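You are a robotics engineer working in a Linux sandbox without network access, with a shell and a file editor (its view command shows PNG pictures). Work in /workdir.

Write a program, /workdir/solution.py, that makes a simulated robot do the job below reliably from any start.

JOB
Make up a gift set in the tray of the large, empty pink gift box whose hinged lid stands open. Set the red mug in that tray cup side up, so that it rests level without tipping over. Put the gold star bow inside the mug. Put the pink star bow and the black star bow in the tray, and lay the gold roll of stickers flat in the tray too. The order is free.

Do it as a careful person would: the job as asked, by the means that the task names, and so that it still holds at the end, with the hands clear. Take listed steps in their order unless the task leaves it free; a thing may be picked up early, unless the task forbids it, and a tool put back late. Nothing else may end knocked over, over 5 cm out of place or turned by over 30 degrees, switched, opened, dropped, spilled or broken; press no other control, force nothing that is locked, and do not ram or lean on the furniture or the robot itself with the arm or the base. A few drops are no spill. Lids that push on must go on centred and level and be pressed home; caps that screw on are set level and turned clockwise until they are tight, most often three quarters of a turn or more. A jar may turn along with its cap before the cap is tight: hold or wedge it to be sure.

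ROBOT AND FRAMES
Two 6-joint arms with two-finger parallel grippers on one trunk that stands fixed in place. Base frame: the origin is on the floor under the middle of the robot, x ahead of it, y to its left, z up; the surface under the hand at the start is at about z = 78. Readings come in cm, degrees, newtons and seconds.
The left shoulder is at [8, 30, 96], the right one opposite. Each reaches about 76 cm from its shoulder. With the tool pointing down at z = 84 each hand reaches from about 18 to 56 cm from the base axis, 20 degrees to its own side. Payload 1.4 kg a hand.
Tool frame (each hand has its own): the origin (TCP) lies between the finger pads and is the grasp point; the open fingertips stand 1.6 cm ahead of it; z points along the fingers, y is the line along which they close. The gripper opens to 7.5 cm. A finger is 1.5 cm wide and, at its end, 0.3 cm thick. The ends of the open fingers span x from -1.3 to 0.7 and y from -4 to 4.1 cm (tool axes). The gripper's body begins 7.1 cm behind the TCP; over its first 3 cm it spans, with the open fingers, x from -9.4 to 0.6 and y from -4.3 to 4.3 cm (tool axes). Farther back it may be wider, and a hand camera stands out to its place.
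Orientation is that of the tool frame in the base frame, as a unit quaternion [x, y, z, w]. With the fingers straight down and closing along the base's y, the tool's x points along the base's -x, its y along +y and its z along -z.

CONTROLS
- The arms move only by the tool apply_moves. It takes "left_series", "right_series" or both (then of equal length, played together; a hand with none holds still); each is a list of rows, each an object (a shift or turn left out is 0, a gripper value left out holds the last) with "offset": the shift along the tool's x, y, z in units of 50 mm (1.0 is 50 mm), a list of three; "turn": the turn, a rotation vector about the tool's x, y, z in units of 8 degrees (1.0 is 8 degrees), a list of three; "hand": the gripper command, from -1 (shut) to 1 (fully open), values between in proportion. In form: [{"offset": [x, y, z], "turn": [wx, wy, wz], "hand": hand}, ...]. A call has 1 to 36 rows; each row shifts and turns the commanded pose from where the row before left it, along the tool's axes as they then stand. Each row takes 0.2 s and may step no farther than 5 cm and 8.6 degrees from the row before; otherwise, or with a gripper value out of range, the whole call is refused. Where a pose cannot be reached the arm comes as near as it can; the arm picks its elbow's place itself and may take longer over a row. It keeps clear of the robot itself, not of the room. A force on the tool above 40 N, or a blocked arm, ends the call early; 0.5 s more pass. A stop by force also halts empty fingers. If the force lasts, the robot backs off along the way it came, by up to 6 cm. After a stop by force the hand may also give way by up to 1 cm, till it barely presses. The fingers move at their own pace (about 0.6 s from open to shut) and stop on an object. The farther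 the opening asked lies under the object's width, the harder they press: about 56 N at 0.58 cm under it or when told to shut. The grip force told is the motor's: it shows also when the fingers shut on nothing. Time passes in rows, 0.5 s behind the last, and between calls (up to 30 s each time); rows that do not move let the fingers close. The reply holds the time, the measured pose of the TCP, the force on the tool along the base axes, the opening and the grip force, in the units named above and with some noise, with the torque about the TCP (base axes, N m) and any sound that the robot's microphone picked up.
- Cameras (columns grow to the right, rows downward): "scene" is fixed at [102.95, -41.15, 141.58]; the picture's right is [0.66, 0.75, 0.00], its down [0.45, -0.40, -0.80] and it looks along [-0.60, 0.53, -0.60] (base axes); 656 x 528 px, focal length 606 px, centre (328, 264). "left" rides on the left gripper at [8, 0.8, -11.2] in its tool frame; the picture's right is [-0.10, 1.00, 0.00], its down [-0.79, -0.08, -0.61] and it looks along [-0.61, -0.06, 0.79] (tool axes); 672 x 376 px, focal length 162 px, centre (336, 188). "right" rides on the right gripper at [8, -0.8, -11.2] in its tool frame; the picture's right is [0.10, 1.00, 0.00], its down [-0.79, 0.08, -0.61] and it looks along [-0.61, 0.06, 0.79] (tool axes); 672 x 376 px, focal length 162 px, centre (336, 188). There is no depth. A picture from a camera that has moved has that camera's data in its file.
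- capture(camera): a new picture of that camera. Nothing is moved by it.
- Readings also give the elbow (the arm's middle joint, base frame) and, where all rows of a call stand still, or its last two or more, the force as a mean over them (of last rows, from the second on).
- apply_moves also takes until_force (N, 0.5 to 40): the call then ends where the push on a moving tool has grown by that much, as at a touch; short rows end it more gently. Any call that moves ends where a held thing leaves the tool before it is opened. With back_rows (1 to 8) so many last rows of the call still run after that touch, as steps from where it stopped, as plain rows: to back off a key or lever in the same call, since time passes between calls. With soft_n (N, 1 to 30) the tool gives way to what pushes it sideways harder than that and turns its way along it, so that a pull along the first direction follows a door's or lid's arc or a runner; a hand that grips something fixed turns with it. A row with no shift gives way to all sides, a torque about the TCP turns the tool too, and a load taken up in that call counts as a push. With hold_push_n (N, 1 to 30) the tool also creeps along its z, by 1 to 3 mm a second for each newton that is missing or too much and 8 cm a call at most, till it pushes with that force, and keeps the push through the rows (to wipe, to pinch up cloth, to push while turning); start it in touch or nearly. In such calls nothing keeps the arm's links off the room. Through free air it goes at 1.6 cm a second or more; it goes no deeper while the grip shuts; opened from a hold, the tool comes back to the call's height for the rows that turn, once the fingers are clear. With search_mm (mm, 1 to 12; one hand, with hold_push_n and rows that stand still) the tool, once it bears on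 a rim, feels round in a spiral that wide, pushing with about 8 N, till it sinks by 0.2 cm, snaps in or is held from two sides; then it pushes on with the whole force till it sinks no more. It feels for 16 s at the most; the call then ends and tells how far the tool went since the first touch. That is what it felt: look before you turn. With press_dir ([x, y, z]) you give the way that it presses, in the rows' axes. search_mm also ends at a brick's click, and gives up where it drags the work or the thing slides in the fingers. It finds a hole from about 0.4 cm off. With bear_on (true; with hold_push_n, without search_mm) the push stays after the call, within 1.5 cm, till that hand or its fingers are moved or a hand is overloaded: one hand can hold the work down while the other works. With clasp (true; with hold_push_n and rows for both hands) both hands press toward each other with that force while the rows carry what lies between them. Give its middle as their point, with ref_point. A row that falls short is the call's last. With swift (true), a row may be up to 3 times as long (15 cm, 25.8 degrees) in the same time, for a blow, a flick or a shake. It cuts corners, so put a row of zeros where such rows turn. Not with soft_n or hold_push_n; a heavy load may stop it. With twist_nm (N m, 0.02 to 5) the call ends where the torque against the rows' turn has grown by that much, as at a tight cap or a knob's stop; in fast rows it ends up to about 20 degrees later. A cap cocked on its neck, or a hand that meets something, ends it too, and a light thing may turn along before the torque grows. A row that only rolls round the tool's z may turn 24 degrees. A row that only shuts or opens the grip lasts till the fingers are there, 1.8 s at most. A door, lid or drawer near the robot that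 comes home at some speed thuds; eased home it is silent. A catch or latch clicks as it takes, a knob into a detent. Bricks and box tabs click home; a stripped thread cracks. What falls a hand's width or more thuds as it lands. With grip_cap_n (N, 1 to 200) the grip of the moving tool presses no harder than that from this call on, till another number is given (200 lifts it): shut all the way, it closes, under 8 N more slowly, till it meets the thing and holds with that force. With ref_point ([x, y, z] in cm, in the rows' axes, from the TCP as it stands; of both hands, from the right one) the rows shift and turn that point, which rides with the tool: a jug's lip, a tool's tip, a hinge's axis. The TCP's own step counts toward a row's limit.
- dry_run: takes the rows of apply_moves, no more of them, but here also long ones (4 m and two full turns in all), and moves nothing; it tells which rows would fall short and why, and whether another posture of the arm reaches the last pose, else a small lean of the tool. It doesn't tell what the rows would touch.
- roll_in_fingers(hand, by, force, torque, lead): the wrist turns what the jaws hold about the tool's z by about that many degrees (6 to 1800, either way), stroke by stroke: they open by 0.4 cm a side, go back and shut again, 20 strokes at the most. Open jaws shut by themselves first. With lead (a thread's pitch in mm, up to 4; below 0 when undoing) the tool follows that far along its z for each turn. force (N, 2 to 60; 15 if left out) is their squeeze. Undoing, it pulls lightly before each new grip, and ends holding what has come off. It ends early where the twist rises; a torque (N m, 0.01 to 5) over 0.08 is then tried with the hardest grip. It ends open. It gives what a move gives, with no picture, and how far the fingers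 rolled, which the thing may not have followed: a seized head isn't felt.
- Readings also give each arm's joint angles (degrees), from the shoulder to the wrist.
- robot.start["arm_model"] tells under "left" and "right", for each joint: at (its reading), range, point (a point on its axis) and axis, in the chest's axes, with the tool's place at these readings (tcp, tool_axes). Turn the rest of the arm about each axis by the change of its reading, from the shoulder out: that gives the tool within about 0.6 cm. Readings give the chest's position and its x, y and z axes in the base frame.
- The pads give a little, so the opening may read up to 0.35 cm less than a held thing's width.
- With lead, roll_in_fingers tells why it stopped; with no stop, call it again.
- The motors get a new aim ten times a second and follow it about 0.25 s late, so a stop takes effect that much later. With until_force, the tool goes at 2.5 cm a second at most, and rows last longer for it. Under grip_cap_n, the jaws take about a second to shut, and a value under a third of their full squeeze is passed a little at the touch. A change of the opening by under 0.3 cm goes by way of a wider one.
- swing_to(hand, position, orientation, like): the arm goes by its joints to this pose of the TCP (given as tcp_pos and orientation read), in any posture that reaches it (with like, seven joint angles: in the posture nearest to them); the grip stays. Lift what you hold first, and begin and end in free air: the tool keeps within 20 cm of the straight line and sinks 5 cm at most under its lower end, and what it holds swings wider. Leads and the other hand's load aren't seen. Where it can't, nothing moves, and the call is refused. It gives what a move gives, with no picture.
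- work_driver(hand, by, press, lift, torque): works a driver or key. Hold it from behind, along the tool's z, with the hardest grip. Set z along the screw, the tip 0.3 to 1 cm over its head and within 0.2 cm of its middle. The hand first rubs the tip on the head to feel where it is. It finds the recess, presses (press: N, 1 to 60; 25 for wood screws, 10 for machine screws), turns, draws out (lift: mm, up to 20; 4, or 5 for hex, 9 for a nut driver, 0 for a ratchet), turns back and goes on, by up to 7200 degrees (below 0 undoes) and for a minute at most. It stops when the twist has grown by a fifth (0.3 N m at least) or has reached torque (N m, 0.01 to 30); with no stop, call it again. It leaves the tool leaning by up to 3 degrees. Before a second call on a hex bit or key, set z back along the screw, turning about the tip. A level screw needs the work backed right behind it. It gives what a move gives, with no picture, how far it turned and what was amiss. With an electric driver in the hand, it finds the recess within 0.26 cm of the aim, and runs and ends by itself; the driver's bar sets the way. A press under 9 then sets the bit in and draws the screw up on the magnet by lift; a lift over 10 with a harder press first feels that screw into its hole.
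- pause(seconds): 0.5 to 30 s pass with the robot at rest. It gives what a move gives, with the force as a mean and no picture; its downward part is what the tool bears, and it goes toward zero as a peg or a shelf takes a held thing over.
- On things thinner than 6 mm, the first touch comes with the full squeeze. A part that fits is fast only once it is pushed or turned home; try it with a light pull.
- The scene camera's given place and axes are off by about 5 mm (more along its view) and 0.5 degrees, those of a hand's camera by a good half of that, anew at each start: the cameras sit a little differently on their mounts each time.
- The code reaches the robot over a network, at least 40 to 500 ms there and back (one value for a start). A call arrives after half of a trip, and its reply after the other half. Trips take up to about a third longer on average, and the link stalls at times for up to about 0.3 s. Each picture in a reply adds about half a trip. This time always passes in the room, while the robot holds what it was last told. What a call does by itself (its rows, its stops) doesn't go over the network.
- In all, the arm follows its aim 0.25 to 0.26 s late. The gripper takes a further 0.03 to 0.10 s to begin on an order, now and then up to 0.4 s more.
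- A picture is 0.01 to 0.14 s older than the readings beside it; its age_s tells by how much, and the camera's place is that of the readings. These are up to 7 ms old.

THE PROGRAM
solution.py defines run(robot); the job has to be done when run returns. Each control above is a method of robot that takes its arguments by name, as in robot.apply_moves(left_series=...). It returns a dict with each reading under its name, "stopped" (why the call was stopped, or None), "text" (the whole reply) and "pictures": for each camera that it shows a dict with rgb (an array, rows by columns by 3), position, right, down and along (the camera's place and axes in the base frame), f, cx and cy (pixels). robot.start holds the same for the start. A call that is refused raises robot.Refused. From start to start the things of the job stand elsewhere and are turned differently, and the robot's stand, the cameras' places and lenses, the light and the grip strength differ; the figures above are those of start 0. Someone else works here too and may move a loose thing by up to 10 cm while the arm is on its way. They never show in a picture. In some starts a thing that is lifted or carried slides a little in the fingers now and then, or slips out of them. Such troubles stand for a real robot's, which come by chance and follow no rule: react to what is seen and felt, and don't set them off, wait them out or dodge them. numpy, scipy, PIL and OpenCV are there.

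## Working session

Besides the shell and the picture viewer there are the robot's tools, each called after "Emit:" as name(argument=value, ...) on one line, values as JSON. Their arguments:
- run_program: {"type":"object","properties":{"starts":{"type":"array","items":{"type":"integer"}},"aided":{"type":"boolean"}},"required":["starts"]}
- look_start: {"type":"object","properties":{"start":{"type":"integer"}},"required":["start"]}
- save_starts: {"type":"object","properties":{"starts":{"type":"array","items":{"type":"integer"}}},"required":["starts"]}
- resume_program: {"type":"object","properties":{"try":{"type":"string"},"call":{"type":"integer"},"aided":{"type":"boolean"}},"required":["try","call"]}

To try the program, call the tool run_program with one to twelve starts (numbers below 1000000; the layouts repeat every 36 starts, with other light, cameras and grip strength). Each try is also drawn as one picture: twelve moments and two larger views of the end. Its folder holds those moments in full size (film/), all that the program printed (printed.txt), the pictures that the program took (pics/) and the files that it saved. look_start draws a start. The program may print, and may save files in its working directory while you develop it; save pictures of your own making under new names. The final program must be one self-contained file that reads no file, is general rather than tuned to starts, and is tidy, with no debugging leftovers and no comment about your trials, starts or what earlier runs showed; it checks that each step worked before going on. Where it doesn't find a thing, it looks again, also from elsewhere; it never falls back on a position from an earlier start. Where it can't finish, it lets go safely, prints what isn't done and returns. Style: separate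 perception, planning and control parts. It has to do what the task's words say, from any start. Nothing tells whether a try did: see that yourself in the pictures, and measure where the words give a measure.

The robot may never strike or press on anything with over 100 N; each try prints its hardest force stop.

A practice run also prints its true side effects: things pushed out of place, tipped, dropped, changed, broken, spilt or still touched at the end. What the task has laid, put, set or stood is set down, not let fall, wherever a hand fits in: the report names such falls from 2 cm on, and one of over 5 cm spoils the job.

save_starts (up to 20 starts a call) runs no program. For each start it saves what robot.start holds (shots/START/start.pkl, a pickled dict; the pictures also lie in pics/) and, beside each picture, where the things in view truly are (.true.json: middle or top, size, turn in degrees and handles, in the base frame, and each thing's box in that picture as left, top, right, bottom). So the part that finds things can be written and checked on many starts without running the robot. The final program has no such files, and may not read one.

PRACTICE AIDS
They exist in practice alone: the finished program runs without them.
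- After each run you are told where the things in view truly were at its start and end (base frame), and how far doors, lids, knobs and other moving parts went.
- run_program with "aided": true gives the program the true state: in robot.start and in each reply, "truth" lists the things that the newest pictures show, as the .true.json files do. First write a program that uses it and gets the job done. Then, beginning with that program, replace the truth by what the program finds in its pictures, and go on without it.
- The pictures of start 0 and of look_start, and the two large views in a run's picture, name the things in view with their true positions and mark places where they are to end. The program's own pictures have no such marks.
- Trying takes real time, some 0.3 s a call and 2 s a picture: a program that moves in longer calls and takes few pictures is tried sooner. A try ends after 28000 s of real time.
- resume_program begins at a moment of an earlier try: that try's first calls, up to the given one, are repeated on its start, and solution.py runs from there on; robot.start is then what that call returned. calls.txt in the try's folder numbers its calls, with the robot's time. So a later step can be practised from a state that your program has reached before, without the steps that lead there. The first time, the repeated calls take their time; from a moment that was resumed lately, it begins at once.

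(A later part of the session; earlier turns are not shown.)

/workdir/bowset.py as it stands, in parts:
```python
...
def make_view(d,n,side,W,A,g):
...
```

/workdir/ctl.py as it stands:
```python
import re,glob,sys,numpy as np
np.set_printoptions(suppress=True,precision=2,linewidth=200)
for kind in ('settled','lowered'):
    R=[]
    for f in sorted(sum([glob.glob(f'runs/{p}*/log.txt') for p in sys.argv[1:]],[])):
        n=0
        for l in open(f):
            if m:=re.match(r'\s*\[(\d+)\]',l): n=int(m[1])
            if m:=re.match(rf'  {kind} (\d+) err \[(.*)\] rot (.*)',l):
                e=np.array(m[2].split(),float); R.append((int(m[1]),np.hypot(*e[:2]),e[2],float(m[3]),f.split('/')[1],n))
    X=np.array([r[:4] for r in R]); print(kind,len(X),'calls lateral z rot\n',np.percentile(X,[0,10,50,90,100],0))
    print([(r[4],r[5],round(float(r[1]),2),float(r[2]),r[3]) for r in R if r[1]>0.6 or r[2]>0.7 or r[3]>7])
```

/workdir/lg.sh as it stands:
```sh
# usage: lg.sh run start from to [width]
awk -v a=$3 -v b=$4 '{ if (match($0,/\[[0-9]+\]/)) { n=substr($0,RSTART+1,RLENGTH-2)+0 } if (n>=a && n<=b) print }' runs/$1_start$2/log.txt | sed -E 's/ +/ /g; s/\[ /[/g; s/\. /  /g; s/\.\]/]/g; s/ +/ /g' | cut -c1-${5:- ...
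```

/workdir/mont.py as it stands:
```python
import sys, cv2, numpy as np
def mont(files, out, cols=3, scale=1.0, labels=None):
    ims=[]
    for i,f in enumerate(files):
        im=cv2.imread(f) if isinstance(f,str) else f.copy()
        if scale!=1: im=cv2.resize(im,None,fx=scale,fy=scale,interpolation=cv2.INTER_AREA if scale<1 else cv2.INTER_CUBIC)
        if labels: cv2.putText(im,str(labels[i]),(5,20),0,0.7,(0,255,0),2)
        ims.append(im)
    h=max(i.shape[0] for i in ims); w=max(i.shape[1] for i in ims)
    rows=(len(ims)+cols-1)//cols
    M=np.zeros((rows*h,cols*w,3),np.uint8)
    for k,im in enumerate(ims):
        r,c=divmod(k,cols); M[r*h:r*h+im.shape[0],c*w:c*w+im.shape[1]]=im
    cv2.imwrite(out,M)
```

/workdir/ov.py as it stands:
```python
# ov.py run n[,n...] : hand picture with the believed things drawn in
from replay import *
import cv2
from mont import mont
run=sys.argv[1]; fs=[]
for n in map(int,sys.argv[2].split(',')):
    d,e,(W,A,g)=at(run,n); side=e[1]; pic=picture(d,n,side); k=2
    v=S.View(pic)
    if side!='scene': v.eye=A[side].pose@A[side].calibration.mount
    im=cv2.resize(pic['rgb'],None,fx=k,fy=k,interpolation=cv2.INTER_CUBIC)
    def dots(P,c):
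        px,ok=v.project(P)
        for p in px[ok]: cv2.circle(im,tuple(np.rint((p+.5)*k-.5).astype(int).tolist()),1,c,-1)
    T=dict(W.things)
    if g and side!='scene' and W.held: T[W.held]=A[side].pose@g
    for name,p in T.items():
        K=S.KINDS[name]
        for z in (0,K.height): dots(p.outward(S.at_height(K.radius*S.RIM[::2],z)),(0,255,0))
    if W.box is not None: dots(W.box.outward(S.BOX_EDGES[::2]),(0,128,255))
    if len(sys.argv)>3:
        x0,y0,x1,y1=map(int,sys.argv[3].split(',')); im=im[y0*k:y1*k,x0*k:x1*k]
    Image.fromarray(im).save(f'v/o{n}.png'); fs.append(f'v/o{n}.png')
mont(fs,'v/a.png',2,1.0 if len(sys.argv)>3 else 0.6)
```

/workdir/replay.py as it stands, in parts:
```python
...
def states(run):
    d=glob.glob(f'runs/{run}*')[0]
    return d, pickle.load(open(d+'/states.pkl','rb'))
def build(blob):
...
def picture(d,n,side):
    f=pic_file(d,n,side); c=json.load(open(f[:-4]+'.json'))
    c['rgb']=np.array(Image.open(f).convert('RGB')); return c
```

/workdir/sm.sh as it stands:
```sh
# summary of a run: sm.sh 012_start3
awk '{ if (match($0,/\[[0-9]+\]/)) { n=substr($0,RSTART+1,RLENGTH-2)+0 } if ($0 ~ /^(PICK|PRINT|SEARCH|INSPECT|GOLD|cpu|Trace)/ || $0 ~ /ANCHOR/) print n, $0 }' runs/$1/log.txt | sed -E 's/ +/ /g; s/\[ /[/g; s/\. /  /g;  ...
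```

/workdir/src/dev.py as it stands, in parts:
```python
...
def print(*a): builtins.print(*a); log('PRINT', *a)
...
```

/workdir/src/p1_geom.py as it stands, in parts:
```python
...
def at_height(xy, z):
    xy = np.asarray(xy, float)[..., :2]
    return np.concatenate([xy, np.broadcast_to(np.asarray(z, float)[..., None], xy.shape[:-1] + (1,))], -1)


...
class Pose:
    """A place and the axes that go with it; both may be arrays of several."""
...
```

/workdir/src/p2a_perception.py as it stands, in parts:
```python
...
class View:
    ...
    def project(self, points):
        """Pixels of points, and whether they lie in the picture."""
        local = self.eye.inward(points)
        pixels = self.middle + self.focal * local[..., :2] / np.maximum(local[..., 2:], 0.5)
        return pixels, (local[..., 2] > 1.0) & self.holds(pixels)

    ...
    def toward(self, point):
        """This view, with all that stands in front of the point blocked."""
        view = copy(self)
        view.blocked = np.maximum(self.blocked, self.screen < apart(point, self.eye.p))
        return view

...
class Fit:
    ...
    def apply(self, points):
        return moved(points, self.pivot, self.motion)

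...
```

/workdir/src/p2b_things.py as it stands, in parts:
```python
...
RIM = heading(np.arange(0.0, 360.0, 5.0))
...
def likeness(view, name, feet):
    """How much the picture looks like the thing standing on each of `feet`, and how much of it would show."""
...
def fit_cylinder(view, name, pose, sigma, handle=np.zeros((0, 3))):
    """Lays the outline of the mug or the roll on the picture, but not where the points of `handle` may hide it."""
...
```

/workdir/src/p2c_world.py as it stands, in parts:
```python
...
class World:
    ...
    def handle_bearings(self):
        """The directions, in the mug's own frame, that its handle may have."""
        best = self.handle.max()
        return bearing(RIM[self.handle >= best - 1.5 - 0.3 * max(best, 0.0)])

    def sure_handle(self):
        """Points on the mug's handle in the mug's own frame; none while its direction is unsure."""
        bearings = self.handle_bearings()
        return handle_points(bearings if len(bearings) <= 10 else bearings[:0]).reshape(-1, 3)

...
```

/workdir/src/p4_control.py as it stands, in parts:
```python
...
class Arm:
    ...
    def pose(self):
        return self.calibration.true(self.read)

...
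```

Emit:
run_program(starts=[41,42,46,47,49,54,56,58], aided=true)

```text
start 41: the program ran to its end; ended at 311 s after 166 calls; force stops 0; side effects: none; picture: runs/018_start41/film.png
truly, at the start (base frame, cm): mug middle [64.1, 25.0, 82.7], turned -157.0 degrees; pink large magnetic gift box tray top [67.0, -9.0, 78.2], turned -92.0 degrees; star bow middle [37.1, 35.7, 78.9], turned 104.0 degrees; star bow middle [46.6, 15.8, 78.9], turned -68.0 degrees; star bow middle [36.1, 21.6, 78.9], turned 96.0 degrees; seal sticker roll middle [45.7, -21.5, 79.5], turned 176.0 degrees; cord offcut middle [36.9, -27.0, 78.2]; black rag middle [37.4, -3.0, 78.2]; ribbon spool middle [58.0, 59.0, 79.4], turned -164.0 degrees; large magnetic gift box middle [67.0, -9.0, 81.5], turned -92.0 degrees; gold magnetic gift box ribbon tab middle [75.8, 25.0, 79.3], turned to 0.0 degrees (shut -150.0, open 150.0); gold magnetic gift box lid middle [80.8, 25.0, 82.9], turned to -0.0 degrees (shut 0.0, open 125.0); magnetic gift box middle [82.0, 25.0, 80.5], turned -90.0 degrees
truly, at the end (base frame, cm): mug middle [62.5, -0.3, 83.0], turned -142.0 degrees; pink large magnetic gift box tray top [67.0, -9.0, 78.2], turned -92.0 degrees; star bow middle [62.5, -18.1, 79.2], turned -122.0 degrees; star bow middle [62.5, -9.7, 79.2], turned 36.0 degrees; seal sticker roll middle [70.7, -12.0, 79.8], turned 179.0 degrees; cord offcut middle [36.9, -27.0, 78.2]
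truly, parts that move: gold magnetic gift box ribbon tab turns from -150 (shut) to 150 (open) degrees: 0 at the start, 0 to 0 on the way, 0 at the end; gold magnetic gift box lid turns from 0 (shut) to 125 (open) degrees: -0 at the start, -0 to -0 on the way, -0 at the end; pink sliding gift box ribbon tab turns from -150 (shut) to 150 (open) degrees: -0 at the start, -0 to -0 on the way, -0 at the end; pink sliding gift box drawer slides from 0 (shut) to 100 (open) mm: -0 at the start, -0 to -0 on the way, -0 at the end; pink large magnetic gift box lid turns from 0 (shut) to 125 (open) degrees: 125 at the start, 125 to 125 on the way, 125 at the end; pink large magnetic gift box ribbon tab turns from -150 (shut) to 150 (open) degrees: -124.6 at the start, -124.6 to -124.6 on the way, -124.6 at the end; pink magnetic gift box lid turns from 0 (shut) to 125 (open) degrees: -0 at the start, -0 to -0 on the way, -0 at the end
The gift set is made up.

start 42: the program ran to its end; ended at 338 s after 220 calls; force stops 0; side effects: none; picture: runs/018_start42/film.png
truly, at the start (base frame, cm): mug middle [57.4, 20.8, 82.7], turned 98.0 degrees; pink large magnetic gift box tray top [67.0, -14.0, 78.2], turned -92.0 degrees; star bow middle [37.9, 36.8, 78.9], turned 97.0 degrees; star bow middle [47.1, 4.7, 78.9], turned 83.0 degrees; star bow middle [22.6, 24.6, 79.0], turned -58.0 degrees; seal sticker roll middle [26.3, -24.4, 79.5], turned -122.0 degrees; cord offcut middle [36.9, -32.0, 78.2]; black rag middle [37.4, -8.0, 78.2]; ribbon spool middle [58.0, 54.0, 79.4], turned -164.0 degrees; large magnetic gift box middle [67.0, -14.0, 81.5], turned -92.0 degrees; gold magnetic gift box ribbon tab middle [75.8, 20.0, 79.3], turned to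 0.0 degrees (shut -150.0, open 150.0); pink sliding gift box ribbon tab middle [78.4, 44.0, 80.3], turned to -0.0 degrees (shut -150.0, open 150.0); gold magnetic gift box lid middle [80.8, 20.0, 82.9], turned to -0.0 degrees (shut 0.0, open 125.0); sliding gift box middle [56.0, 70.0, 80.2], turned -180.0 degrees; magnetic gift box middle [82.0, 20.0, 80.5], turned -90.0 degrees
truly, at the end (base frame, cm): mug middle [70.0, -24.1, 83.0], turned -16.0 degrees; pink large magnetic gift box tray top [67.0, -14.0, 78.2], turned -92.0 degrees; star bow middle [61.5, -13.1, 79.2], turned 41.0 degrees; star bow middle [65.2, -4.5, 79.2], turned -157.0 degrees; seal sticker roll middle [59.4, -22.1, 79.8], turned -124.0 degrees; cord offcut middle [36.9, -32.0, 78.2]; ribbon spool middle [58.0, 54.0, 79.4], turned -164.0 degrees
truly, parts that move: gold magnetic gift box ribbon tab turns from -150 (shut) to 150 (open) degrees: 0 at the start, 0 to 0 on the way, 0 at the end; pink sliding gift box ribbon tab turns from -150 (shut) to 150 (open) degrees: -0 at the start, -0 to -0 on the way, -0 at the end; gold magnetic gift box lid turns from 0 (shut) to 125 (open) degrees: -0 at the start, -0 to -0 on the way, -0 at the end; pink magnetic gift box ribbon tab turns from -150 (shut) to 150 (open) degrees: 0 at the start, 0 to 0 on the way, 0 at the end; pink large magnetic gift box lid turns from 0 (shut) to 125 (open) degrees: 125 at the start, 125 to 125 on the way, 125 at the end; pink sliding gift box drawer slides from 0 (shut) to 100 (open) mm: -0 at the start, -0 to -0 on the way, -0 at the end; pink large magnetic gift box ribbon tab turns from -150 (shut) to 150 (open) degrees: -124.6 at the start, -124.6 to -124.6 on the way, -124.6 at the end
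Setback: the gold star bow is not where it was
The gift set is made up.

start 46: the program ran to its end; ended at 329 s after 187 calls; force stops 0; side effects: none; picture: runs/018_start46/film.png
truly, at the start (base frame, cm): mug middle [50.5, 24.7, 82.7], turned 77.0 degrees; pink large magnetic gift box tray top [67.0, -4.0, 78.2], turned -92.0 degrees; star bow middle [38.1, 39.8, 78.9], turned -115.0 degrees; star bow middle [38.4, 18.8, 78.9], turned 27.0 degrees; star bow middle [27.9, 28.4, 78.9], turned -162.0 degrees; seal sticker roll middle [47.4, -26.4, 79.5], turned -105.0 degrees; cord offcut middle [36.9, -22.0, 78.2]; black rag middle [37.4, 2.0, 78.2]; gold magnetic gift box ribbon tab middle [75.8, 30.0, 79.3], turned to 0.0 degrees (shut -150.0, open 150.0); large magnetic gift box middle [67.0, -4.0, 81.5], turned -92.0 degrees; ribbon spool middle [58.0, 64.0, 79.4], turned -164.0 degrees; gold magnetic gift box lid middle [80.8, 30.0, 82.9], turned to -0.0 degrees (shut 0.0, open 125.0); magnetic gift box middle [82.0, 30.0, 80.5], turned -90.0 degrees
truly, at the end (base frame, cm): mug middle [62.0, 7.8, 83.0], turned 27.0 degrees; pink large magnetic gift box tray top [67.0, -4.0, 78.2], turned -92.0 degrees; star bow middle [63.0, -4.6, 79.2], turned -25.0 degrees; star bow middle [63.4, -13.2, 79.2], turned 106.0 degrees; seal sticker roll middle [70.2, -7.4, 79.8], turned -70.0 degrees; cord offcut middle [36.9, -22.0, 78.2]
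truly, parts that move: gold magnetic gift box ribbon tab turns from -150 (shut) to 150 (open) degrees: 0 at the start, 0 to 0 on the way, 0 at the end; gold magnetic gift box lid turns from 0 (shut) to 125 (open) degrees: -0 at the start, -0 to -0 on the way, -0 at the end; pink large magnetic gift box lid turns from 0 (shut) to 125 (open) degrees: 125 at the start, 125 to 125 on the way, 125 at the end; pink sliding gift box ribbon tab turns from -150 (shut) to 150 (open) degrees: -0 at the start, -0 to -0 on the way, -0 at the end; pink large magnetic gift box ribbon tab turns from -150 (shut) to 150 (open) degrees: -124.6 at the start, -124.6 to -124.6 on the way, -124.6 at the end
Setback: the gold star bow is not where it was
The gift set is made up.

start 47: the program ran to its end; ended at 279 s after 186 calls; force stops 0; side effects: none; picture: runs/018_start47/film.png
truly, at the start (base frame, cm): mug middle [62.8, 17.2, 82.7], turned -45.0 degrees; pink large magnetic gift box tray top [67.0, -14.0, 78.2], turned -92.0 degrees; star bow middle [47.4, 21.8, 78.9], turned 42.0 degrees; star bow middle [27.5, 19.8, 78.9], turned -134.0 degrees; star bow middle [38.5, 20.0, 78.9], turned 78.0 degrees; seal sticker roll middle [40.3, -26.4, 79.5], turned -82.0 degrees; cord offcut middle [36.9, -32.0, 78.2]; black rag middle [37.4, -8.0, 78.2]; ribbon spool middle [58.0, 54.0, 79.4], turned -164.0 degrees; large magnetic gift box middle [67.0, -14.0, 81.5], turned -92.0 degrees; gold magnetic gift box ribbon tab middle [75.8, 20.0, 79.3], turned to 0.0 degrees (shut -150.0, open 150.0); gold magnetic gift box lid middle [80.8, 20.0, 82.9], turned to -0.0 degrees (shut 0.0, open 125.0); sliding gift box middle [56.0, 70.0, 80.2], turned -180.0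 degrees; magnetic gift box middle [82.0, 20.0, 80.5], turned -90.0 degrees
truly, at the end (base frame, cm): mug middle [62.7, -4.5, 83.0], turned -37.0 degrees; pink large magnetic gift box tray top [67.0, -14.0, 78.2], turned -92.0 degrees; star bow middle [64.4, -23.1, 79.2], turned 167.0 degrees; star bow middle [72.5, -23.8, 79.2], turned -12.0 degrees; seal sticker roll middle [61.6, -13.8, 79.8], turned -111.0 degrees; cord offcut middle [36.9, -32.0, 78.2]; ribbon spool middle [58.0, 54.0, 79.4], turned -164.0 degrees
truly, parts that move: gold magnetic gift box ribbon tab turns from -150 (shut) to 150 (open) degrees: 0 at the start, 0 to 0 on the way, 0 at the end; gold magnetic gift box lid turns from 0 (shut) to 125 (open) degrees: -0 at the start, -0 to -0 on the way, -0 at the end; pink sliding gift box ribbon tab turns from -150 (shut) to 150 (open) degrees: -0 at the start, -0 to -0 on the way, -0 at the end; pink sliding gift box drawer slides from 0 (shut) to 100 (open) mm: -0 at the start, -0 to -0 on the way, -0 at the end; pink large magnetic gift box lid turns from 0 (shut) to 125 (open) degrees: 125 at the start, 125 to 125 on the way, 125 at the end; pink large magnetic gift box ribbon tab turns from -150 (shut) to 150 (open) degrees: -124.6 at the start, -124.6 to -124.6 on the way, -124.6 at the end
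Setback: the black star bow is not where it was
The gift set is made up.

start 49: the program ran to its end; ended at 363 s after 230 calls; force stops 0; side effects: none; picture: runs/018_start49/film.png
truly, at the start (base frame, cm): mug middle [67.9, 24.7, 82.7], turned -39.0 degrees; pink large magnetic gift box tray top [72.0, -9.0, 78.2], turned -92.0 degrees; star bow middle [42.4, 39.0, 78.9], turned 179.0 degrees; star bow middle [47.7, 21.9, 78.9], turned -19.0 degrees; star bow middle [27.8, 13.5, 78.9], turned 113.0 degrees; seal sticker roll middle [42.2, -20.9, 79.5], turned 147.0 degrees; cord offcut middle [41.9, -27.0, 78.2]; black rag middle [42.4, -3.0, 78.2]; ribbon spool middle [63.0, 59.0, 79.4], turned -164.0 degrees; large magnetic gift box middle [72.0, -9.0, 81.5], turned -92.0 degrees; gold magnetic gift box ribbon tab middle [80.8, 25.0, 79.3], turned to 0.0 degrees (shut -150.0, open 150.0)
truly, at the end (base frame, cm): mug middle [68.1, 1.3, 83.0], turned -20.0 degrees; pink large magnetic gift box tray top [72.0, -9.0, 78.2], turned -92.0 degrees; star bow middle [67.0, 1.8, 79.9], turned -177.0 degrees; star bow middle [69.1, -7.0, 79.2], turned -95.0 degrees; star bow middle [67.3, -12.1, 79.2], turned 83.0 degrees; seal sticker roll middle [69.1, -18.8, 79.8], turned 124.0 degrees; cord offcut middle [41.9, -27.0, 78.2]; ribbon spool middle [63.0, 59.0, 79.4], turned -164.0 degrees; sliding gift box middle [61.0, 75.0, 80.2], turned -180.0 degrees
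truly, parts that move: gold magnetic gift box ribbon tab turns from -150 (shut) to 150 (open) degrees: 0 at the start, 0 to 0 on the way, 0 at the end; pink sliding gift box ribbon tab turns from -150 (shut) to 150 (open) degrees: -0 at the start, -0 to -0 on the way, -0 at the end; gold magnetic gift box lid turns from 0 (shut) to 125 (open) degrees: -0 at the start, -0 to -0 on the way, -0 at the end; pink sliding gift box drawer slides from 0 (shut) to 100 (open) mm: -0 at the start, -0 to -0 on the way, -0 at the end; pink large magnetic gift box lid turns from 0 (shut) to 125 (open) degrees: 125 at the start, 125 to 125 on the way, 125 at the end; pink large magnetic gift box ribbon tab turns from -150 (shut) to 150 (open) degrees: -124.6 at the start, -124.6 to -124.6 on the way, -124.6 at the end
Setback: the pink star bow is not where it was
The gift set is made up.

start 54: the program ran to its end; ended at 699 s after 411 calls; force stops 0; side effects: none; picture: runs/018_start54/film.png
truly, at the start (base frame, cm): mug middle [53.2, 22.7, 82.7], turned 118.0 degrees; pink large magnetic gift box tray top [67.0, -14.0, 78.2], turned -92.0 degrees; star bow middle [28.0, 27.6, 78.9], turned 4.0 degrees; star bow middle [47.3, 10.4, 78.9], turned -66.0 degrees; star bow middle [27.5, 17.8, 78.9], turned -111.0 degrees; seal sticker roll middle [32.2, -25.3, 79.5], turned 107.0 degrees; cord offcut middle [36.9, -32.0, 78.2]; black rag middle [37.4, -8.0, 78.2]; ribbon spool middle [58.0, 54.0, 79.4], turned -164.0 degrees; large magnetic gift box middle [67.0, -14.0, 81.5], turned -92.0 degrees; gold magnetic gift box ribbon tab middle [75.8, 20.0, 79.3], turned to 0.0 degrees (shut -150.0, open 150.0); pink sliding gift box ribbon tab middle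 [78.4, 44.0, 80.3], turned to -0.0 degrees (shut -150.0, open 150.0); gold magnetic gift box lid middle [80.8, 20.0, 82.9], turned to -0.0 degrees (shut 0.0, open 125.0); sliding gift box middle [56.0, 70.0, 80.2], turned -180.0 degrees; magnetic gift box middle [82.0, 20.0, 80.5], turned -90.0 degrees
truly, at the end (base frame, cm): mug middle [62.5, -4.4, 83.0], turned 20.0 degrees; pink large magnetic gift box tray top [67.0, -14.0, 78.2], turned -92.0 degrees; star bow middle [61.5, -5.3, 81.4], turned -134.0 degrees; star bow middle [73.7, -23.4, 79.2], turned -108.0 degrees; star bow middle [62.3, -23.1, 79.2], turned -171.0 degrees; seal sticker roll middle [63.3, -14.1, 79.8], turned 95.0 degrees; cord offcut middle [36.9, -32.0, 78.2]; ribbon spool middle [58.0, 54.0, 79.4], turned -164.0 degrees; sliding gift box middle [56.0, 70.0, 80.2], turned -180.0 degrees; pink magnetic gift box ribbon tab middle [68.3, 68.0, 79.6], turned to 0.0 degrees (shut -150.0, open 150.0); smoothing block middle [56.0, 87.0, 79.1], turned -100.0 degrees
truly, parts that move: gold magnetic gift box ribbon tab turns from -150 (shut) to 150 (open) degrees: 0 at the start, 0 to 0 on the way, 0 at the end; pink sliding gift box ribbon tab turns from -150 (shut) to 150 (open) degrees: -0 at the start, -0 to -0 on the way, -0 at the end; gold magnetic gift box lid turns from 0 (shut) to 125 (open) degrees: -0 at the start, -0 to -0 on the way, -0 at the end; pink sliding gift box drawer slides from 0 (shut) to 100 (open) mm: -0 at the start, -0 to -0 on the way, -0 at the end; pink magnetic gift box lid turns from 0 (shut) to 125 (open) degrees: -0 at the start, -0 to -0 on the way, -0 at the end; pink large magnetic gift box lid turns from 0 (shut) to 125 (open) degrees: 125 at the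 start, 125 to 125 on the way, 125 at the end; pink large magnetic gift box ribbon tab turns from -150 (shut) to 150 (open) degrees: -124.6 at the start, -124.7 to -124.6 on the way, -124.7 at the end; pink magnetic gift box ribbon tab turns from -150 (shut) to 150 (open) degrees: 0 at the start, 0 to 0 on the way, 0 at the end
Not done: gold star bow

start 56: the program ran to its end; ended at 271 s after 157 calls; force stops 0; side effects: none; picture: runs/018_start56/film.png
truly, at the start (base frame, cm): mug middle [64.0, -16.0, 82.7], turned 118.0 degrees; pink large magnetic gift box tray top [72.0, -49.0, 78.2], turned -92.0 degrees; star bow middle [55.1, -0.2, 78.9], turned 69.0 degrees; star bow middle [49.7, -20.9, 78.9], turned -115.0 degrees; star bow middle [33.8, -24.0, 78.9], turned 75.0 degrees; seal sticker roll middle [39.0, -56.3, 79.5], turned -86.0 degrees; black rag middle [42.4, -43.0, 78.2]; sliding gift box middle [61.0, 35.0, 80.2], turned -180.0 degrees; ribbon spool middle [63.0, 19.0, 79.4], turned -164.0 degrees; smoothing block middle [61.0, 52.0, 79.1], turned -100.0 degrees; pink magnetic gift box ribbon tab middle [73.3, 33.0, 79.6], turned to 0.0 degrees (shut -150.0, open 150.0); large magnetic gift box middle [72.0, -49.0, 81.5], turned -92.0 degrees; cord offcut middle [41.9, -67.0, 78.2]; pink magnetic gift box lid middle [79.6, 33.0, 83.9], turned to -0.0 degrees (shut 0.0, open 125.0); magnetic gift box middle [81.0, 33.0, 81.0], turned -90.0 degrees; gold magnetic gift box ribbon tab middle [80.8, -15.0, 79.3], turned to 0.0 degrees (shut -150.0, open 150.0)
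truly, at the end (base frame, cm): mug middle [66.3, -58.5, 83.0], turned 45.0 degrees; pink large magnetic gift box tray top [72.0, -49.0, 78.2], turned -92.0 degrees; star bow middle [65.2, -60.0, 79.9], turned -20.0 degrees; star bow middle [64.8, -38.0, 79.2], turned -132.0 degrees; star bow middle [71.3, -42.5, 79.2], turned 51.0 degrees; seal sticker roll middle [67.9, -49.7, 79.8], turned -26.0 degrees; cord offcut middle [41.9, -67.0, 78.2]; black rag middle [42.4, -43.0, 78.2]; smoothing block middle [61.0, 52.0, 79.1], turned -100.0 degrees; sliding gift box middle [61.0, 35.0, 80.2], turned -180.0 degrees
truly, parts that move: pink magnetic gift box ribbon tab turns from -150 (shut) to 150 (open) degrees: 0 at the start, 0 to 0 on the way, 0 at the end; pink magnetic gift box lid turns from 0 (shut) to 125 (open) degrees: -0 at the start, -0 to -0 on the way, -0 at the end; gold magnetic gift box ribbon tab turns from -150 (shut) to 150 (open) degrees: 0 at the start, 0 to 0 on the way, 0 at the end; pink sliding gift box ribbon tab turns from -150 (shut) to 150 (open) degrees: -0 at the start, -0 to -0 on the way, -0 at the end; gold magnetic gift box lid turns from 0 (shut) to 125 (open) degrees: -0 at the start, -0 to -0 on the way, -0 at the end; pink sliding gift box drawer slides from 0 (shut) to 100 (open) mm: -0 at the start, -0 to -0 on the way, -0 at the end; pink large magnetic gift box lid turns from 0 (shut) to 125 (open) degrees: 125 at the start, 125 to 125 on the way, 125 at the end; pink large magnetic gift box ribbon tab turns from -150 (shut) to 150 (open) degrees: -124.6 at the start, -124.6 to -124.6 on the way, -124.6 at the end
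The gift set is made up.

start 58: the program ran to its end; ended at 248 s after 173 calls; force stops 0; side effects: none; picture: runs/018_start58/film.png
truly, at the start (base frame, cm): mug middle [57.0, 18.9, 82.7], turned 34.0 degrees; pink large magnetic gift box tray top [72.0, -14.0, 78.2], turned -92.0 degrees; star bow middle [47.3, 29.3, 78.9], turned 180.0 degrees; star bow middle [30.5, 13.6, 78.9], turned -154.0 degrees; star bow middle [38.1, 27.4, 78.9], turned 98.0 degrees; seal sticker roll middle [31.5, -23.1, 79.5], turned -48.0 degrees; cord offcut middle [41.9, -32.0, 78.2]; black rag middle [42.4, -8.0, 78.2]; ribbon spool middle [63.0, 54.0, 79.4], turned -164.0 degrees; large magnetic gift box middle [72.0, -14.0, 81.5], turned -92.0 degrees; gold magnetic gift box ribbon tab middle [80.8, 20.0, 79.3], turned to 0.0 degrees (shut -150.0, open 150.0)
truly, at the end (base frame, cm): mug middle [66.3, -2.6, 83.0], turned -11.0 degrees; pink large magnetic gift box tray top [71.9, -14.2, 78.2], turned -92.0 degrees; star bow middle [68.9, -26.7, 79.2], turned 131.0 degrees; star bow middle [67.3, -19.0, 79.2], turned 46.0 degrees; seal sticker roll middle [68.0, -9.7, 79.8], turned -103.0 degrees; cord offcut middle [41.9, -32.0, 78.2]; ribbon spool middle [63.0, 54.0, 79.4], turned -164.0 degrees; sliding gift box middle [61.0, 70.0, 80.2], turned -180.0 degrees
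truly, parts that move: gold magnetic gift box ribbon tab turns from -150 (shut) to 150 (open) degrees: 0 at the start, 0 to 0 on the way, 0 at the end; gold magnetic gift box lid turns from 0 (shut) to 125 (open) degrees: -0 at the start, -0 to -0 on the way, -0 at the end; pink sliding gift box ribbon tab turns from -150 (shut) to 150 (open) degrees: -0 at the start, -0 to -0 on the way, -0 at the end; pink large magnetic gift box lid turns from 0 (shut) to 125 (open) degrees: 125 at the start, 125 to 125 on the way, 125 at the end; pink large magnetic gift box ribbon tab turns from -150 (shut) to 150 (open) degrees: -124.6 at the start, -125.1 to -124.6 on the way, -125.1 at the end
The gift set is made up.
```

```bash
cd /workdir && ./sm.sh 018_start54; ./sm.sh 018_start58; python ctl.py 018; grep -c "GOLD True" runs/018*/log.txt
```

```text
1 PICK gold star bow left [-10 10 0] rim 0 -> red mug [56.84 22.21 87.63] cost 0.6
36 GOLD False
38 SEARCH ['gold star bow'] set()
86 PICK gold roll of stickers right [29 35 -0] rim 0 -> tray [64.21 -14.69 78.3 ] cost 0.4
124 PICK pink star bow right [43 40 -0] rim 0 -> tray [73.52 -24.3 78.3 ] cost 1.8
154 PICK black star bow right [64 25 -0] rim 0 -> tray [61.71 -23.87 78.3 ] cost 0.5
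184 PICK red mug left [50 55 -0] rim -1 -> tray [62.27 -5.28 78.3 ] cost 2.3
217 SEARCH ['gold star bow'] set()
265 SEARCH ['gold star bow'] set()
313 SEARCH ['gold star bow'] set()
361 SEARCH ['gold star bow'] set()
410 PRINT Not done: gold star bow
410 cpu 129.377613296
0 SEARCH ['gold roll of stickers'] set()
5 PICK gold star bow left [20 20 -0] rim 0 -> red mug [55.55 18.76 87.5 ] cost 0.3
36 GOLD True
39 PICK gold roll of stickers right [56 40 0] rim 0 -> tray [68.25 -8.69 78.3 ] cost 3.6
67 PICK pink star bow right [61 40 -0] rim 0 -> tray [68.52 -25.13 78.3 ] cost 4.1
95 PICK black star bow right [61 45 0] rim 0 -> tray [67.27 -17.96 78.3 ] cost 3.8
130 PICK red mug left [27 55 -0] rim -1 -> tray [64.71 -0.68 78.3 ] cost 4.3
165 INSPECT [] {'red mug'}
172 PRINT The gift set is made up.
172 cpu 58.673956039
settled 87 calls lateral z rot
 [[ 0.    0.03 -0.72  0.1 ]
 [ 1.    0.05 -0.35  0.2 ]
 [ 1.    0.1  -0.14  0.5 ]
 [ 3.    0.17  0.12  1.14]
 [ 4.    0.23  0.57  1.7 ]]
[]
lowered 84 calls lateral z rot
 [[ 2.    0.01 -0.42  0.1 ]
 [ 3.    0.04 -0.16  0.23]
 [ 4.    0.09 -0.04  0.6 ]
 [ 5.7   0.27  0.11  1.3 ]
 [11.    0.61  0.23  2.4 ]]
[('018_start42', 211, 0.61, -0.2, 1.8)]
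runs/018_start41/log.txt:0
runs/018_start42/log.txt:1
runs/018_start46/log.txt:1
runs/018_start47/log.txt:1
runs/018_start49/log.txt:0
runs/018_start54/log.txt:0
runs/018_start56/log.txt:0
runs/018_start58/log.txt:1
```

```bash
cd /workdir && ./lg.sh 018 54 20 38 190 | grep -v '^ \[' ; python ov.py 018_start54 23,26,36,213; ./lg.sh 018 58 72 95 200 | cut -c1-150 | grep -v truth | tail -22
```

```text
LOOK [21] left True twist [-0.7 1.8 0.7] shift [0.96 -0.74 0.1 ] grip [-0.18 0 1.99] up [-0.2 0.04 0.98] | red mu[56.8 22.2] gold r[33.3 -26.1] black [28.3 16.9] pink s[48.4 9.9] h4
 truth mug[55.1 20.2 82.7] star[57 22.3 91.4]tilt11<tool [-0.4 -0.1 1 ]> star[48.3 9.6 78.9] star[28.5 17 78.9] seal[33.1 -26.1 79.5]
 settled 1 err [0.01 -0.06 -0.09] rot 0.2
 lowered 7 err [-0.16 0.03 -0.09] rot 0.9
LOOK [34] left True twist [-0.6 1.8 0.6] shift [0.94 -0.8 0.03] | red mu[56.8 22.2] gold r[33.3 -26.1] black [28.3 16.9] pink s[48.4 9.7] h5
 truth mug[55.1 20.2 82.7] star[57.1 22.1 88.4]<tool [-0.3 0 3.6]> star[48.3 9.6 78.9] star[28.5 17 78.9] seal[33.1 -26.1 79.5]
LOOK [35] scene None | red mu[54.9 20.2] gold r[33.3 -26.1] black [28.3 16.9] pink s[48.4 9.7] h26
 truth mug[55.1 20.2 82.7] star[57.1 22.1 88.4] star[48.3 9.6 78.9] star[28.5 17 78.9] seal[33.1 -26.1 79.5]
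LOOK_INTO_MUG [] set()
GOLD False
LOOK [38] left True twist [-0.7 2.5 1 ] shift [1.05 -0.78 -0.01] | red mu[54.9 20.2] gold r[33.3 -26.1] black [28.7 16.8] pink s[48.4 9.6] h14
 truth mug[55.1 20.2 82.7] star[57.1 22.1 88.4] star[48.3 9.6 78.9] star[28.5 17 78.9] seal[33.1 -26.1 79.5]
SEARCH ['gold star bow'] set()
 lowered 3 err [-0.07 -0.05 -0.07] rot 0.7
 [78] t117.7 r rows 1 at [30.09 14.03 79.95] [61 40 -0] lag [0.04 0.2 0.53] [0.1 -0.6 -0.1 0.1 -0.2 -0.2] F [-0 -0 4] w 4.97 g 21.8 
 [79] t118.5 r rows 1 at [30.1 14.03 79.96] [61 40 -0] lag [0.05 0.2 0.54] [0.1 -0.6 -0.1 0.2 -0.2 -0.2] F [-0 0 2] w 4.97 g 21.7 
 [80] t119.7 r rows 3 at [29.87 13.85 82.05] [61 39 0] lag [-0.23 -0.18 -0.71] [0.2 0.8 -0 0.2 -0.2 -0.5] F [-0 -0 -3] w 4.97 g 21.5 
 [81] t121.0 r rows 4 at [29.89 14.02 90.56] [61 39 -0] lag [0.13 -0.16 -0.94] [-0.3 1.2 0 -0.1 0.1 0.1] F [1 1 -2] w 4.97 g 21.6 
SET tray [68.52 -25.13 78.3 ]
 [82] t127.8 r rows 26 at [67.84 -24.65 91.8 ] [-15 50 0] lag [-0.05 0.3 0.3 ] [0.2 -0.9 1.2 -0.8 0.2 0.1] F [7 2 3] w 4.97 g 21.6 
LOOK [84] right True twist [-4.6 1.4 -0.4] shift [-0.88 1.2 1.28] grip [1 0 1.91] up [-0.17 0.04 0.98] | red mu[55.5 18.7] black [40.9 34 ] gold r[68.
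 [85] t131.1 r rows 1 at [67.66 -25.24 90.69] [-15 49 -1] lag [-0.23 -0.29 -0.81] [-0.2 0.5 0.3 0.2 0 0.2] F [-2 -1 -3] w 4.97 g 21.8 
 [86] t132.5 r rows 4 at [67.93 -25.08 83.28] [-16 50 0] lag [0.04 -0.13 0.55] [-0.1 -0.8 0.4 -0.2 -0.1 0.2] F [-1 -0 2] w 4.97 g 21.6 
 settled 0 err [-0.04 0.13 -0.55] rot 0.5
 [87] t133.3 r rows 1 at [67.93 -25 82.3 ] [-16 50 -0] lag [0.04 -0.13 0.57] [-0.1 -0.6 -0.2 0.5 -0.1 0.1] F [-4 -1 2] w 4.97 g 21.7 
 [88] t134.1 r rows 1 at [68.09 -25.01 81.49] [-16 50 0] lag [0.2 -0.14 0.76] [-0.2 -0.5 -0.5 0.6 0 0.1] F [0 -0 3] w 4.97 g 21.8 
 [89] t134.8 r rows 1 at [67.99 -25.02 80.92] [-16 51 0] lag [0.22 -0.15 0.96] [-0.2 -1.1 0.2 -0.1 0.1 0.2] F [0 -0 2] w 4.97 g 22.2 
 [90] t135.7 r rows 1 at [67.97 -25.02 80.65] [-16 51 0] lag [0.26 -0.15 0.89] [-0.2 -0.9 0.2 -0.2 0.1 0.2] F [1 -0 2] w 4.97 g 21.8 
 lowered 4 err [-0.08 0.07 0.08] rot 0.7
 [91] t136.7 r rows 1 at [68 -24.9 80.63] [-16 51 0] lag [0.29 -0.03 0.87] [-0.1 -0.7 -0.2 0.1 0.2 0.1] F [-5 -1 2] w 6.0 g 0.1 
 [92] t138.1 r rows 4 at [67.58 -24.89 82.25] [-15 49 -0] lag [-0.42 0.01 -1.18] [0 0.7 0.7 -0.3 0.1 0.1] F [-6 -1 -1] w 6.0 g 0.0 
 [93] t139.5 r rows 4 at [67.56 -25 89.93] [-15 49 -1] lag [-0.33 -0.05 -1.57] [0 0.6 1.7 -1 -0.1 0.1] F [-8 -2 -4] w 6.0 g 0.1 
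LOOK [94] right True twist [-4.7 1.4 -0.8] shift [-0.57 0.92 1.13] | red mu[55.5 18.7] black [40.9 34 ] gold r[68.3 -8.3] pink s[68.4 -25.7] h8
LOOK [95] scene None | red mu[55.5 18.7] gold r[68.3 -8.3] pink s[68.4 -25.7] black [38.2 27.3] h3
PICK black star bow right [61 45 0] rim 0 -> tray [67.27 -17.96 78.3 ] cost 3.8Traceback (most recent call last):
  File "/workdir/ov.py", line 7, in <module>
    d,e,(W,A,g)=at(run,n); side=e[1]; pic=picture(d,n,side); k=2
    ^^^^^^^^^^^
TypeError: cannot unpack non-iterable NoneType object
```

```bash
cd /workdir && ./lg.sh 018 54 0 22 150 | grep -v '^ \[' | grep -E "LOOK|truth"; python ov.py 018_start54 0,19,21,34,38,35
```

```text
LOOK [0] scene None | red mu[55 20.3] gold r[33.4 -26.1] gold s[29.3 26.1] black [28.9 16 ] pink s[48.5 9.2] h24
 truth mug[55.1 20.2 82.7] star[29 26.8 78.9] star[48.3 9.6 78.9] star[28.5 17 78.9] seal[33.1 -26.1 79.5]
LOOK [0] left True twist [-0.9 1.5 0.5] shift [1.03 -0.94 -0.07] | red mu[56.8 22.2] gold r[33.4 -26.1] gold s[29.3 26.1] black [28.9 16.9] pink s[48.
 truth mug[55.1 20.2 82.7] star[29 26.8 78.9] star[48.3 9.6 78.9] star[28.5 17 78.9] seal[33.1 -26.1 79.5]
LOOK [0] right True twist [-0.3 0.8 -1.4] shift [1.29 -0.8 -0.01] | red mu[56.8 22.2] gold r[33.3 -26.1] gold s[29.3 26.1] black [28.9 16.9] pink s[48
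 truth mug[55.1 20.2 82.7] star[29 26.8 78.9] star[48.3 9.6 78.9] star[28.5 17 78.9] seal[33.1 -26.1 79.5]
LOOK [6] left True twist [-1 2 0.9] shift [0.85 -0.79 0.06] | red mu[56.8 22.2] gold r[33.3 -26.1] gold s[28.8 26.7] black [28.2 17 ] pink s[48.2 9.9]
 truth mug[55.1 20.2 82.7] star[29 26.8 78.9] star[48.3 9.6 78.9] star[28.5 17 78.9] seal[33.1 -26.1 79.5]
LOOK [8] left True twist [-0.9 1.9 0.6] shift [0.9 -0.96 0.13] | red mu[56.8 22.2] gold r[33.3 -26.1] gold s[28.9 26.7] black [28.3 16.9] pink s[48.2 
 truth mug[55.1 20.2 82.7] star[29 26.8 78.9]<tool [0.6 0.3 4.3]> star[48.3 9.6 78.9] star[28.5 17 78.9] seal[33.1 -26.1 79.5]
LOOK [19] left True twist [-0.7 1.8 0.7] shift [0.95 -0.77 0.09] grip [-0.18 0 1.99] up [-0.19 0.03 0.98] | red mu[56.8 22.2] gold r[33.3 -26.1] black
 truth mug[55.1 20.2 82.7] star[56.5 22.6 91.9]tilt11<tool [-0.4 0 1 ]> star[48.3 9.6 78.9] star[28.5 17 78.9] seal[33.1 -26.1 79.5]
LOOK [21] left True twist [-0.7 1.8 0.7] shift [0.96 -0.74 0.1 ] grip [-0.18 0 1.99] up [-0.2 0.04 0.98] | red mu[56.8 22.2] gold r[33.3 -26.1] black 
 truth mug[55.1 20.2 82.7] star[57 22.3 91.4]tilt11<tool [-0.4 -0.1 1 ]> star[48.3 9.6 78.9] star[28.5 17 78.9] seal[33.1 -26.1 79.5]
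```

```bash
cd /workdir && cat > t_x.py <<'EOF'
from bowset import *
import cv2
from mont import mont
d,st=states('018_start54'); fs=[]
for n,side,b,a,T in st:
    if (n,side) not in ((0,'left'),(6,'left'),(19,'left'),(21,'left'),(34,'left'),(38,'left')): continue
    W,A,g=build(b); W2,A2,g2=build(a)
    v=make_view(d,n,side,W,A2,g2); pose=W.things[S.MUG]; vv=v.toward(pose.p)
    im=picture(d,n,side)['rgb'].copy()
    for foot,c in ((pose.p,(0,255,0)),(np.array([55.1,20.2,78]),(0,255,255))):
        fit=S.fit_cylinder(v.toward(foot),S.MUG,S.Pose(foot,pose.R),(0.01,0.01,0.01,.8,.8,.18),W.sure_handle())
        print(n,foot,fit.apply(foot),round(fit.share,2),fit.count,S.likeness(v,S.MUG,foot[None]), len(W.handle_bearings()))
        for z in (0,9.5):
            px,ok=v.project(fit.apply(S.at_height(foot+3.9*S.RIM[::2],78+z)))
            for p in px[ok]: cv2.circle(im,tuple(np.rint(p).astype(int).tolist()),0,c,-1)
    Image.fromarray(im[:300,170:520]).resize((525,450)).save(f'v/o{n}.png'); fs.append(f'v/o{n}.png')
mont(fs,'v/a.png',3,1.0)
EOF
python t_x.py
```

```text
0 [54.97 20.26 78.  ] [56.84 22.21 78.12] 0.83 35 (array([0.47]), array([0.43])) 24
0 [55.1 20.2 78. ] [56.85 22.21 78.11] 0.83 35 (array([0.48]), array([0.43])) 24
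6 [56.84 22.21 78.13] [55.28 20.31 78.05] 1.0 32 (array([0.86]), array([0.75])) 10
6 [55.1 20.2 78. ] [55.34 20.28 78.  ] 1.0 32 (array([0.99]), array([0.75])) 10
19 [56.84 22.21 78.13] [55.02 20.32 78.21] 0.59 53 (array([0.5]), array([1.])) 13
19 [55.1 20.2 78. ] [55.04 20.31 78.14] 0.58 53 (array([0.53]), array([1.])) 13
21 [56.84 22.21 78.13] [53.69 21.71 78.12] 0.26 9 (array([0.51]), array([1.])) 4
21 [55.1 20.2 78. ] [55.08 20.39 78.02] 0.31 15 (array([0.52]), array([1.])) 4
34 [56.84 22.21 78.13] [54.95 20.39 78.39] 0.38 15 (array([0.57]), array([1.])) 4
34 [55.1 20.2 78. ] [55.08 20.4  78.06] 0.33 13 (array([0.64]), array([1.])) 4
38 [54.91 20.24 78.  ] [55.2  20.91 78.01] 0.61 57 (array([0.11]), array([1.])) 26
38 [55.1 20.2 78. ] [55.2  20.91 78.01] 0.61 56 (array([0.03]), array([1.])) 26
```

View /workdir/v/a.png

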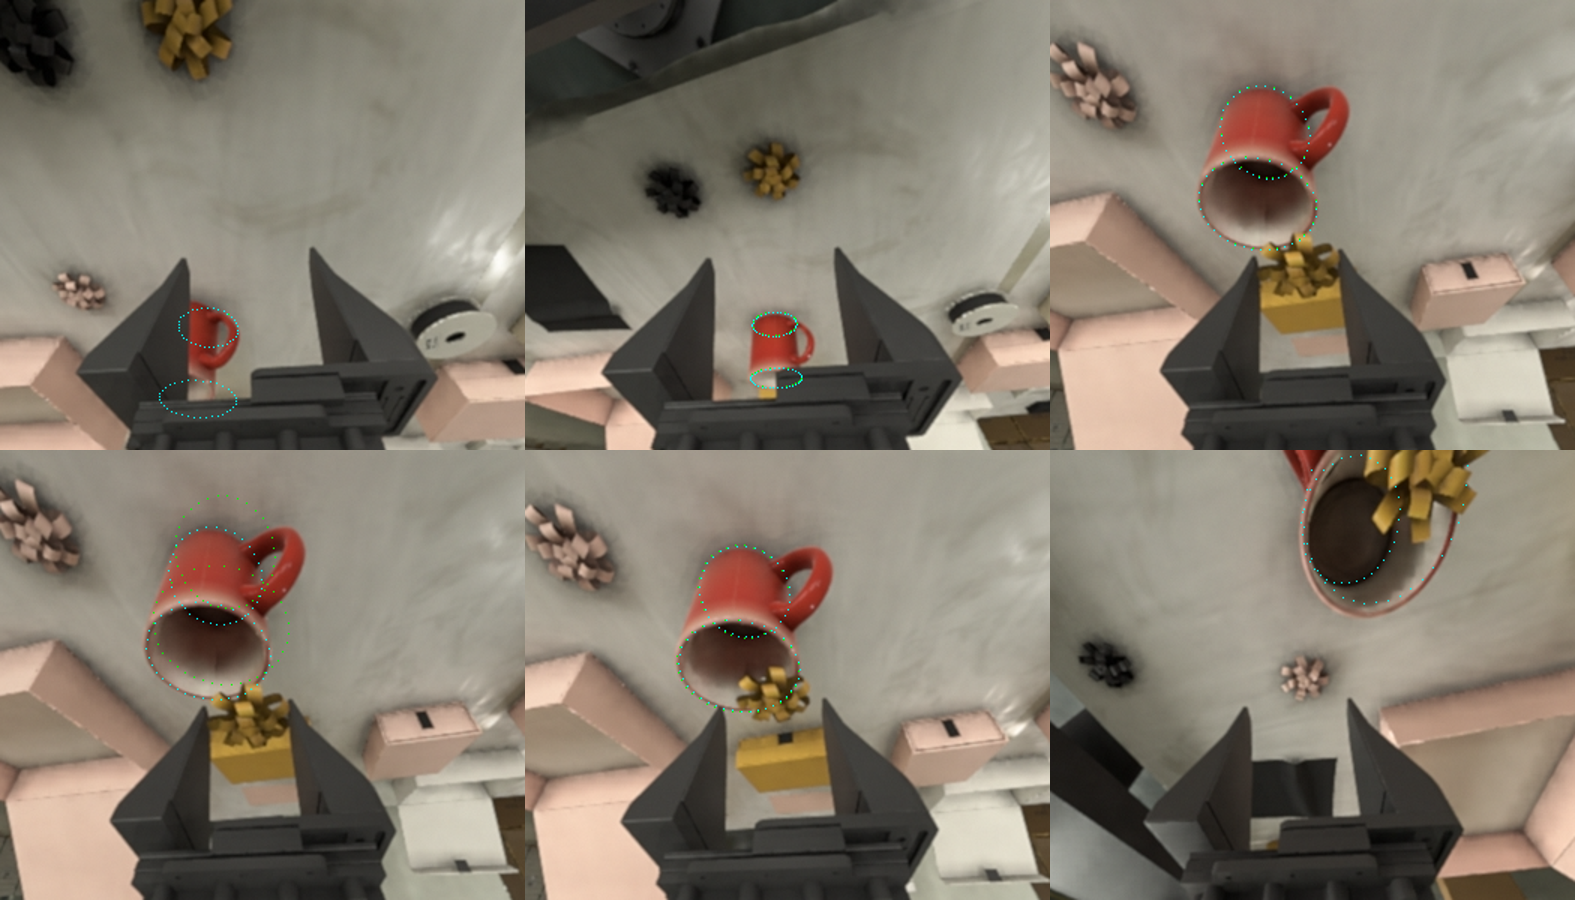

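```bash
cd /workdir && cat > t_x.py <<'EOF'
from bowset import *
import cv2
from mont import mont
d,st=states('018_start54'); fs=[]
fe=S.find_edges; rec={}
def spy(view,tone,pixels,normals,reach,step):
    o,f=fe(view,tone,pixels,normals,reach,step); rec.update(p=pixels,n=normals,o=o,f=f,t=tone); return o,f
S.find_edges=spy
for n,side,b,a,T in st:
    if (n,side) not in ((19,'left'),(21,'left'),(34,'left')): continue
    W,A,g=build(b); W2,A2,g2=build(a)
    v=make_view(d,n,side,W,A2,g2); pose=W.things[S.MUG]
    k=4; im=cv2.resize(picture(d,n,side)['rgb'],None,fx=k,fy=k,interpolation=cv2.INTER_CUBIC)
    foot=np.array([55.1,20.2,78])
    fit=S.fit_cylinder(v.toward(foot),S.MUG,S.Pose(foot,pose.R),(0.01,0.01,0.01,.8,.8,.18),W.sure_handle())
    t=cv2.resize(np.clip(rec['t']*200+128,0,255).astype(np.uint8),None,fx=k,fy=k); t=np.dstack([t]*3).copy()
    for I in (im,t):
      for p,nn,o,f in zip(rec['p'],rec['n'],rec['o'],rec['f']):
        q=lambda p:tuple(np.rint((p+.5)*k-.5).astype(int).tolist())
        cv2.line(I,q(p),q(p+nn*o),(0,255,0) if f else (0,0,255),1); cv2.circle(I,q(p),2,(0,255,0) if f else (0,0,255),-1)
    Image.fromarray(np.vstack([I[40*k:170*k,240*k:380*k] for I in (im,t)])).save(f'v/o{n}.png'); fs.append(f'v/o{n}.png')
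mont(fs,'v/a.png',3,0.8)
EOF
python t_x.py
```

```text
(no output)
```

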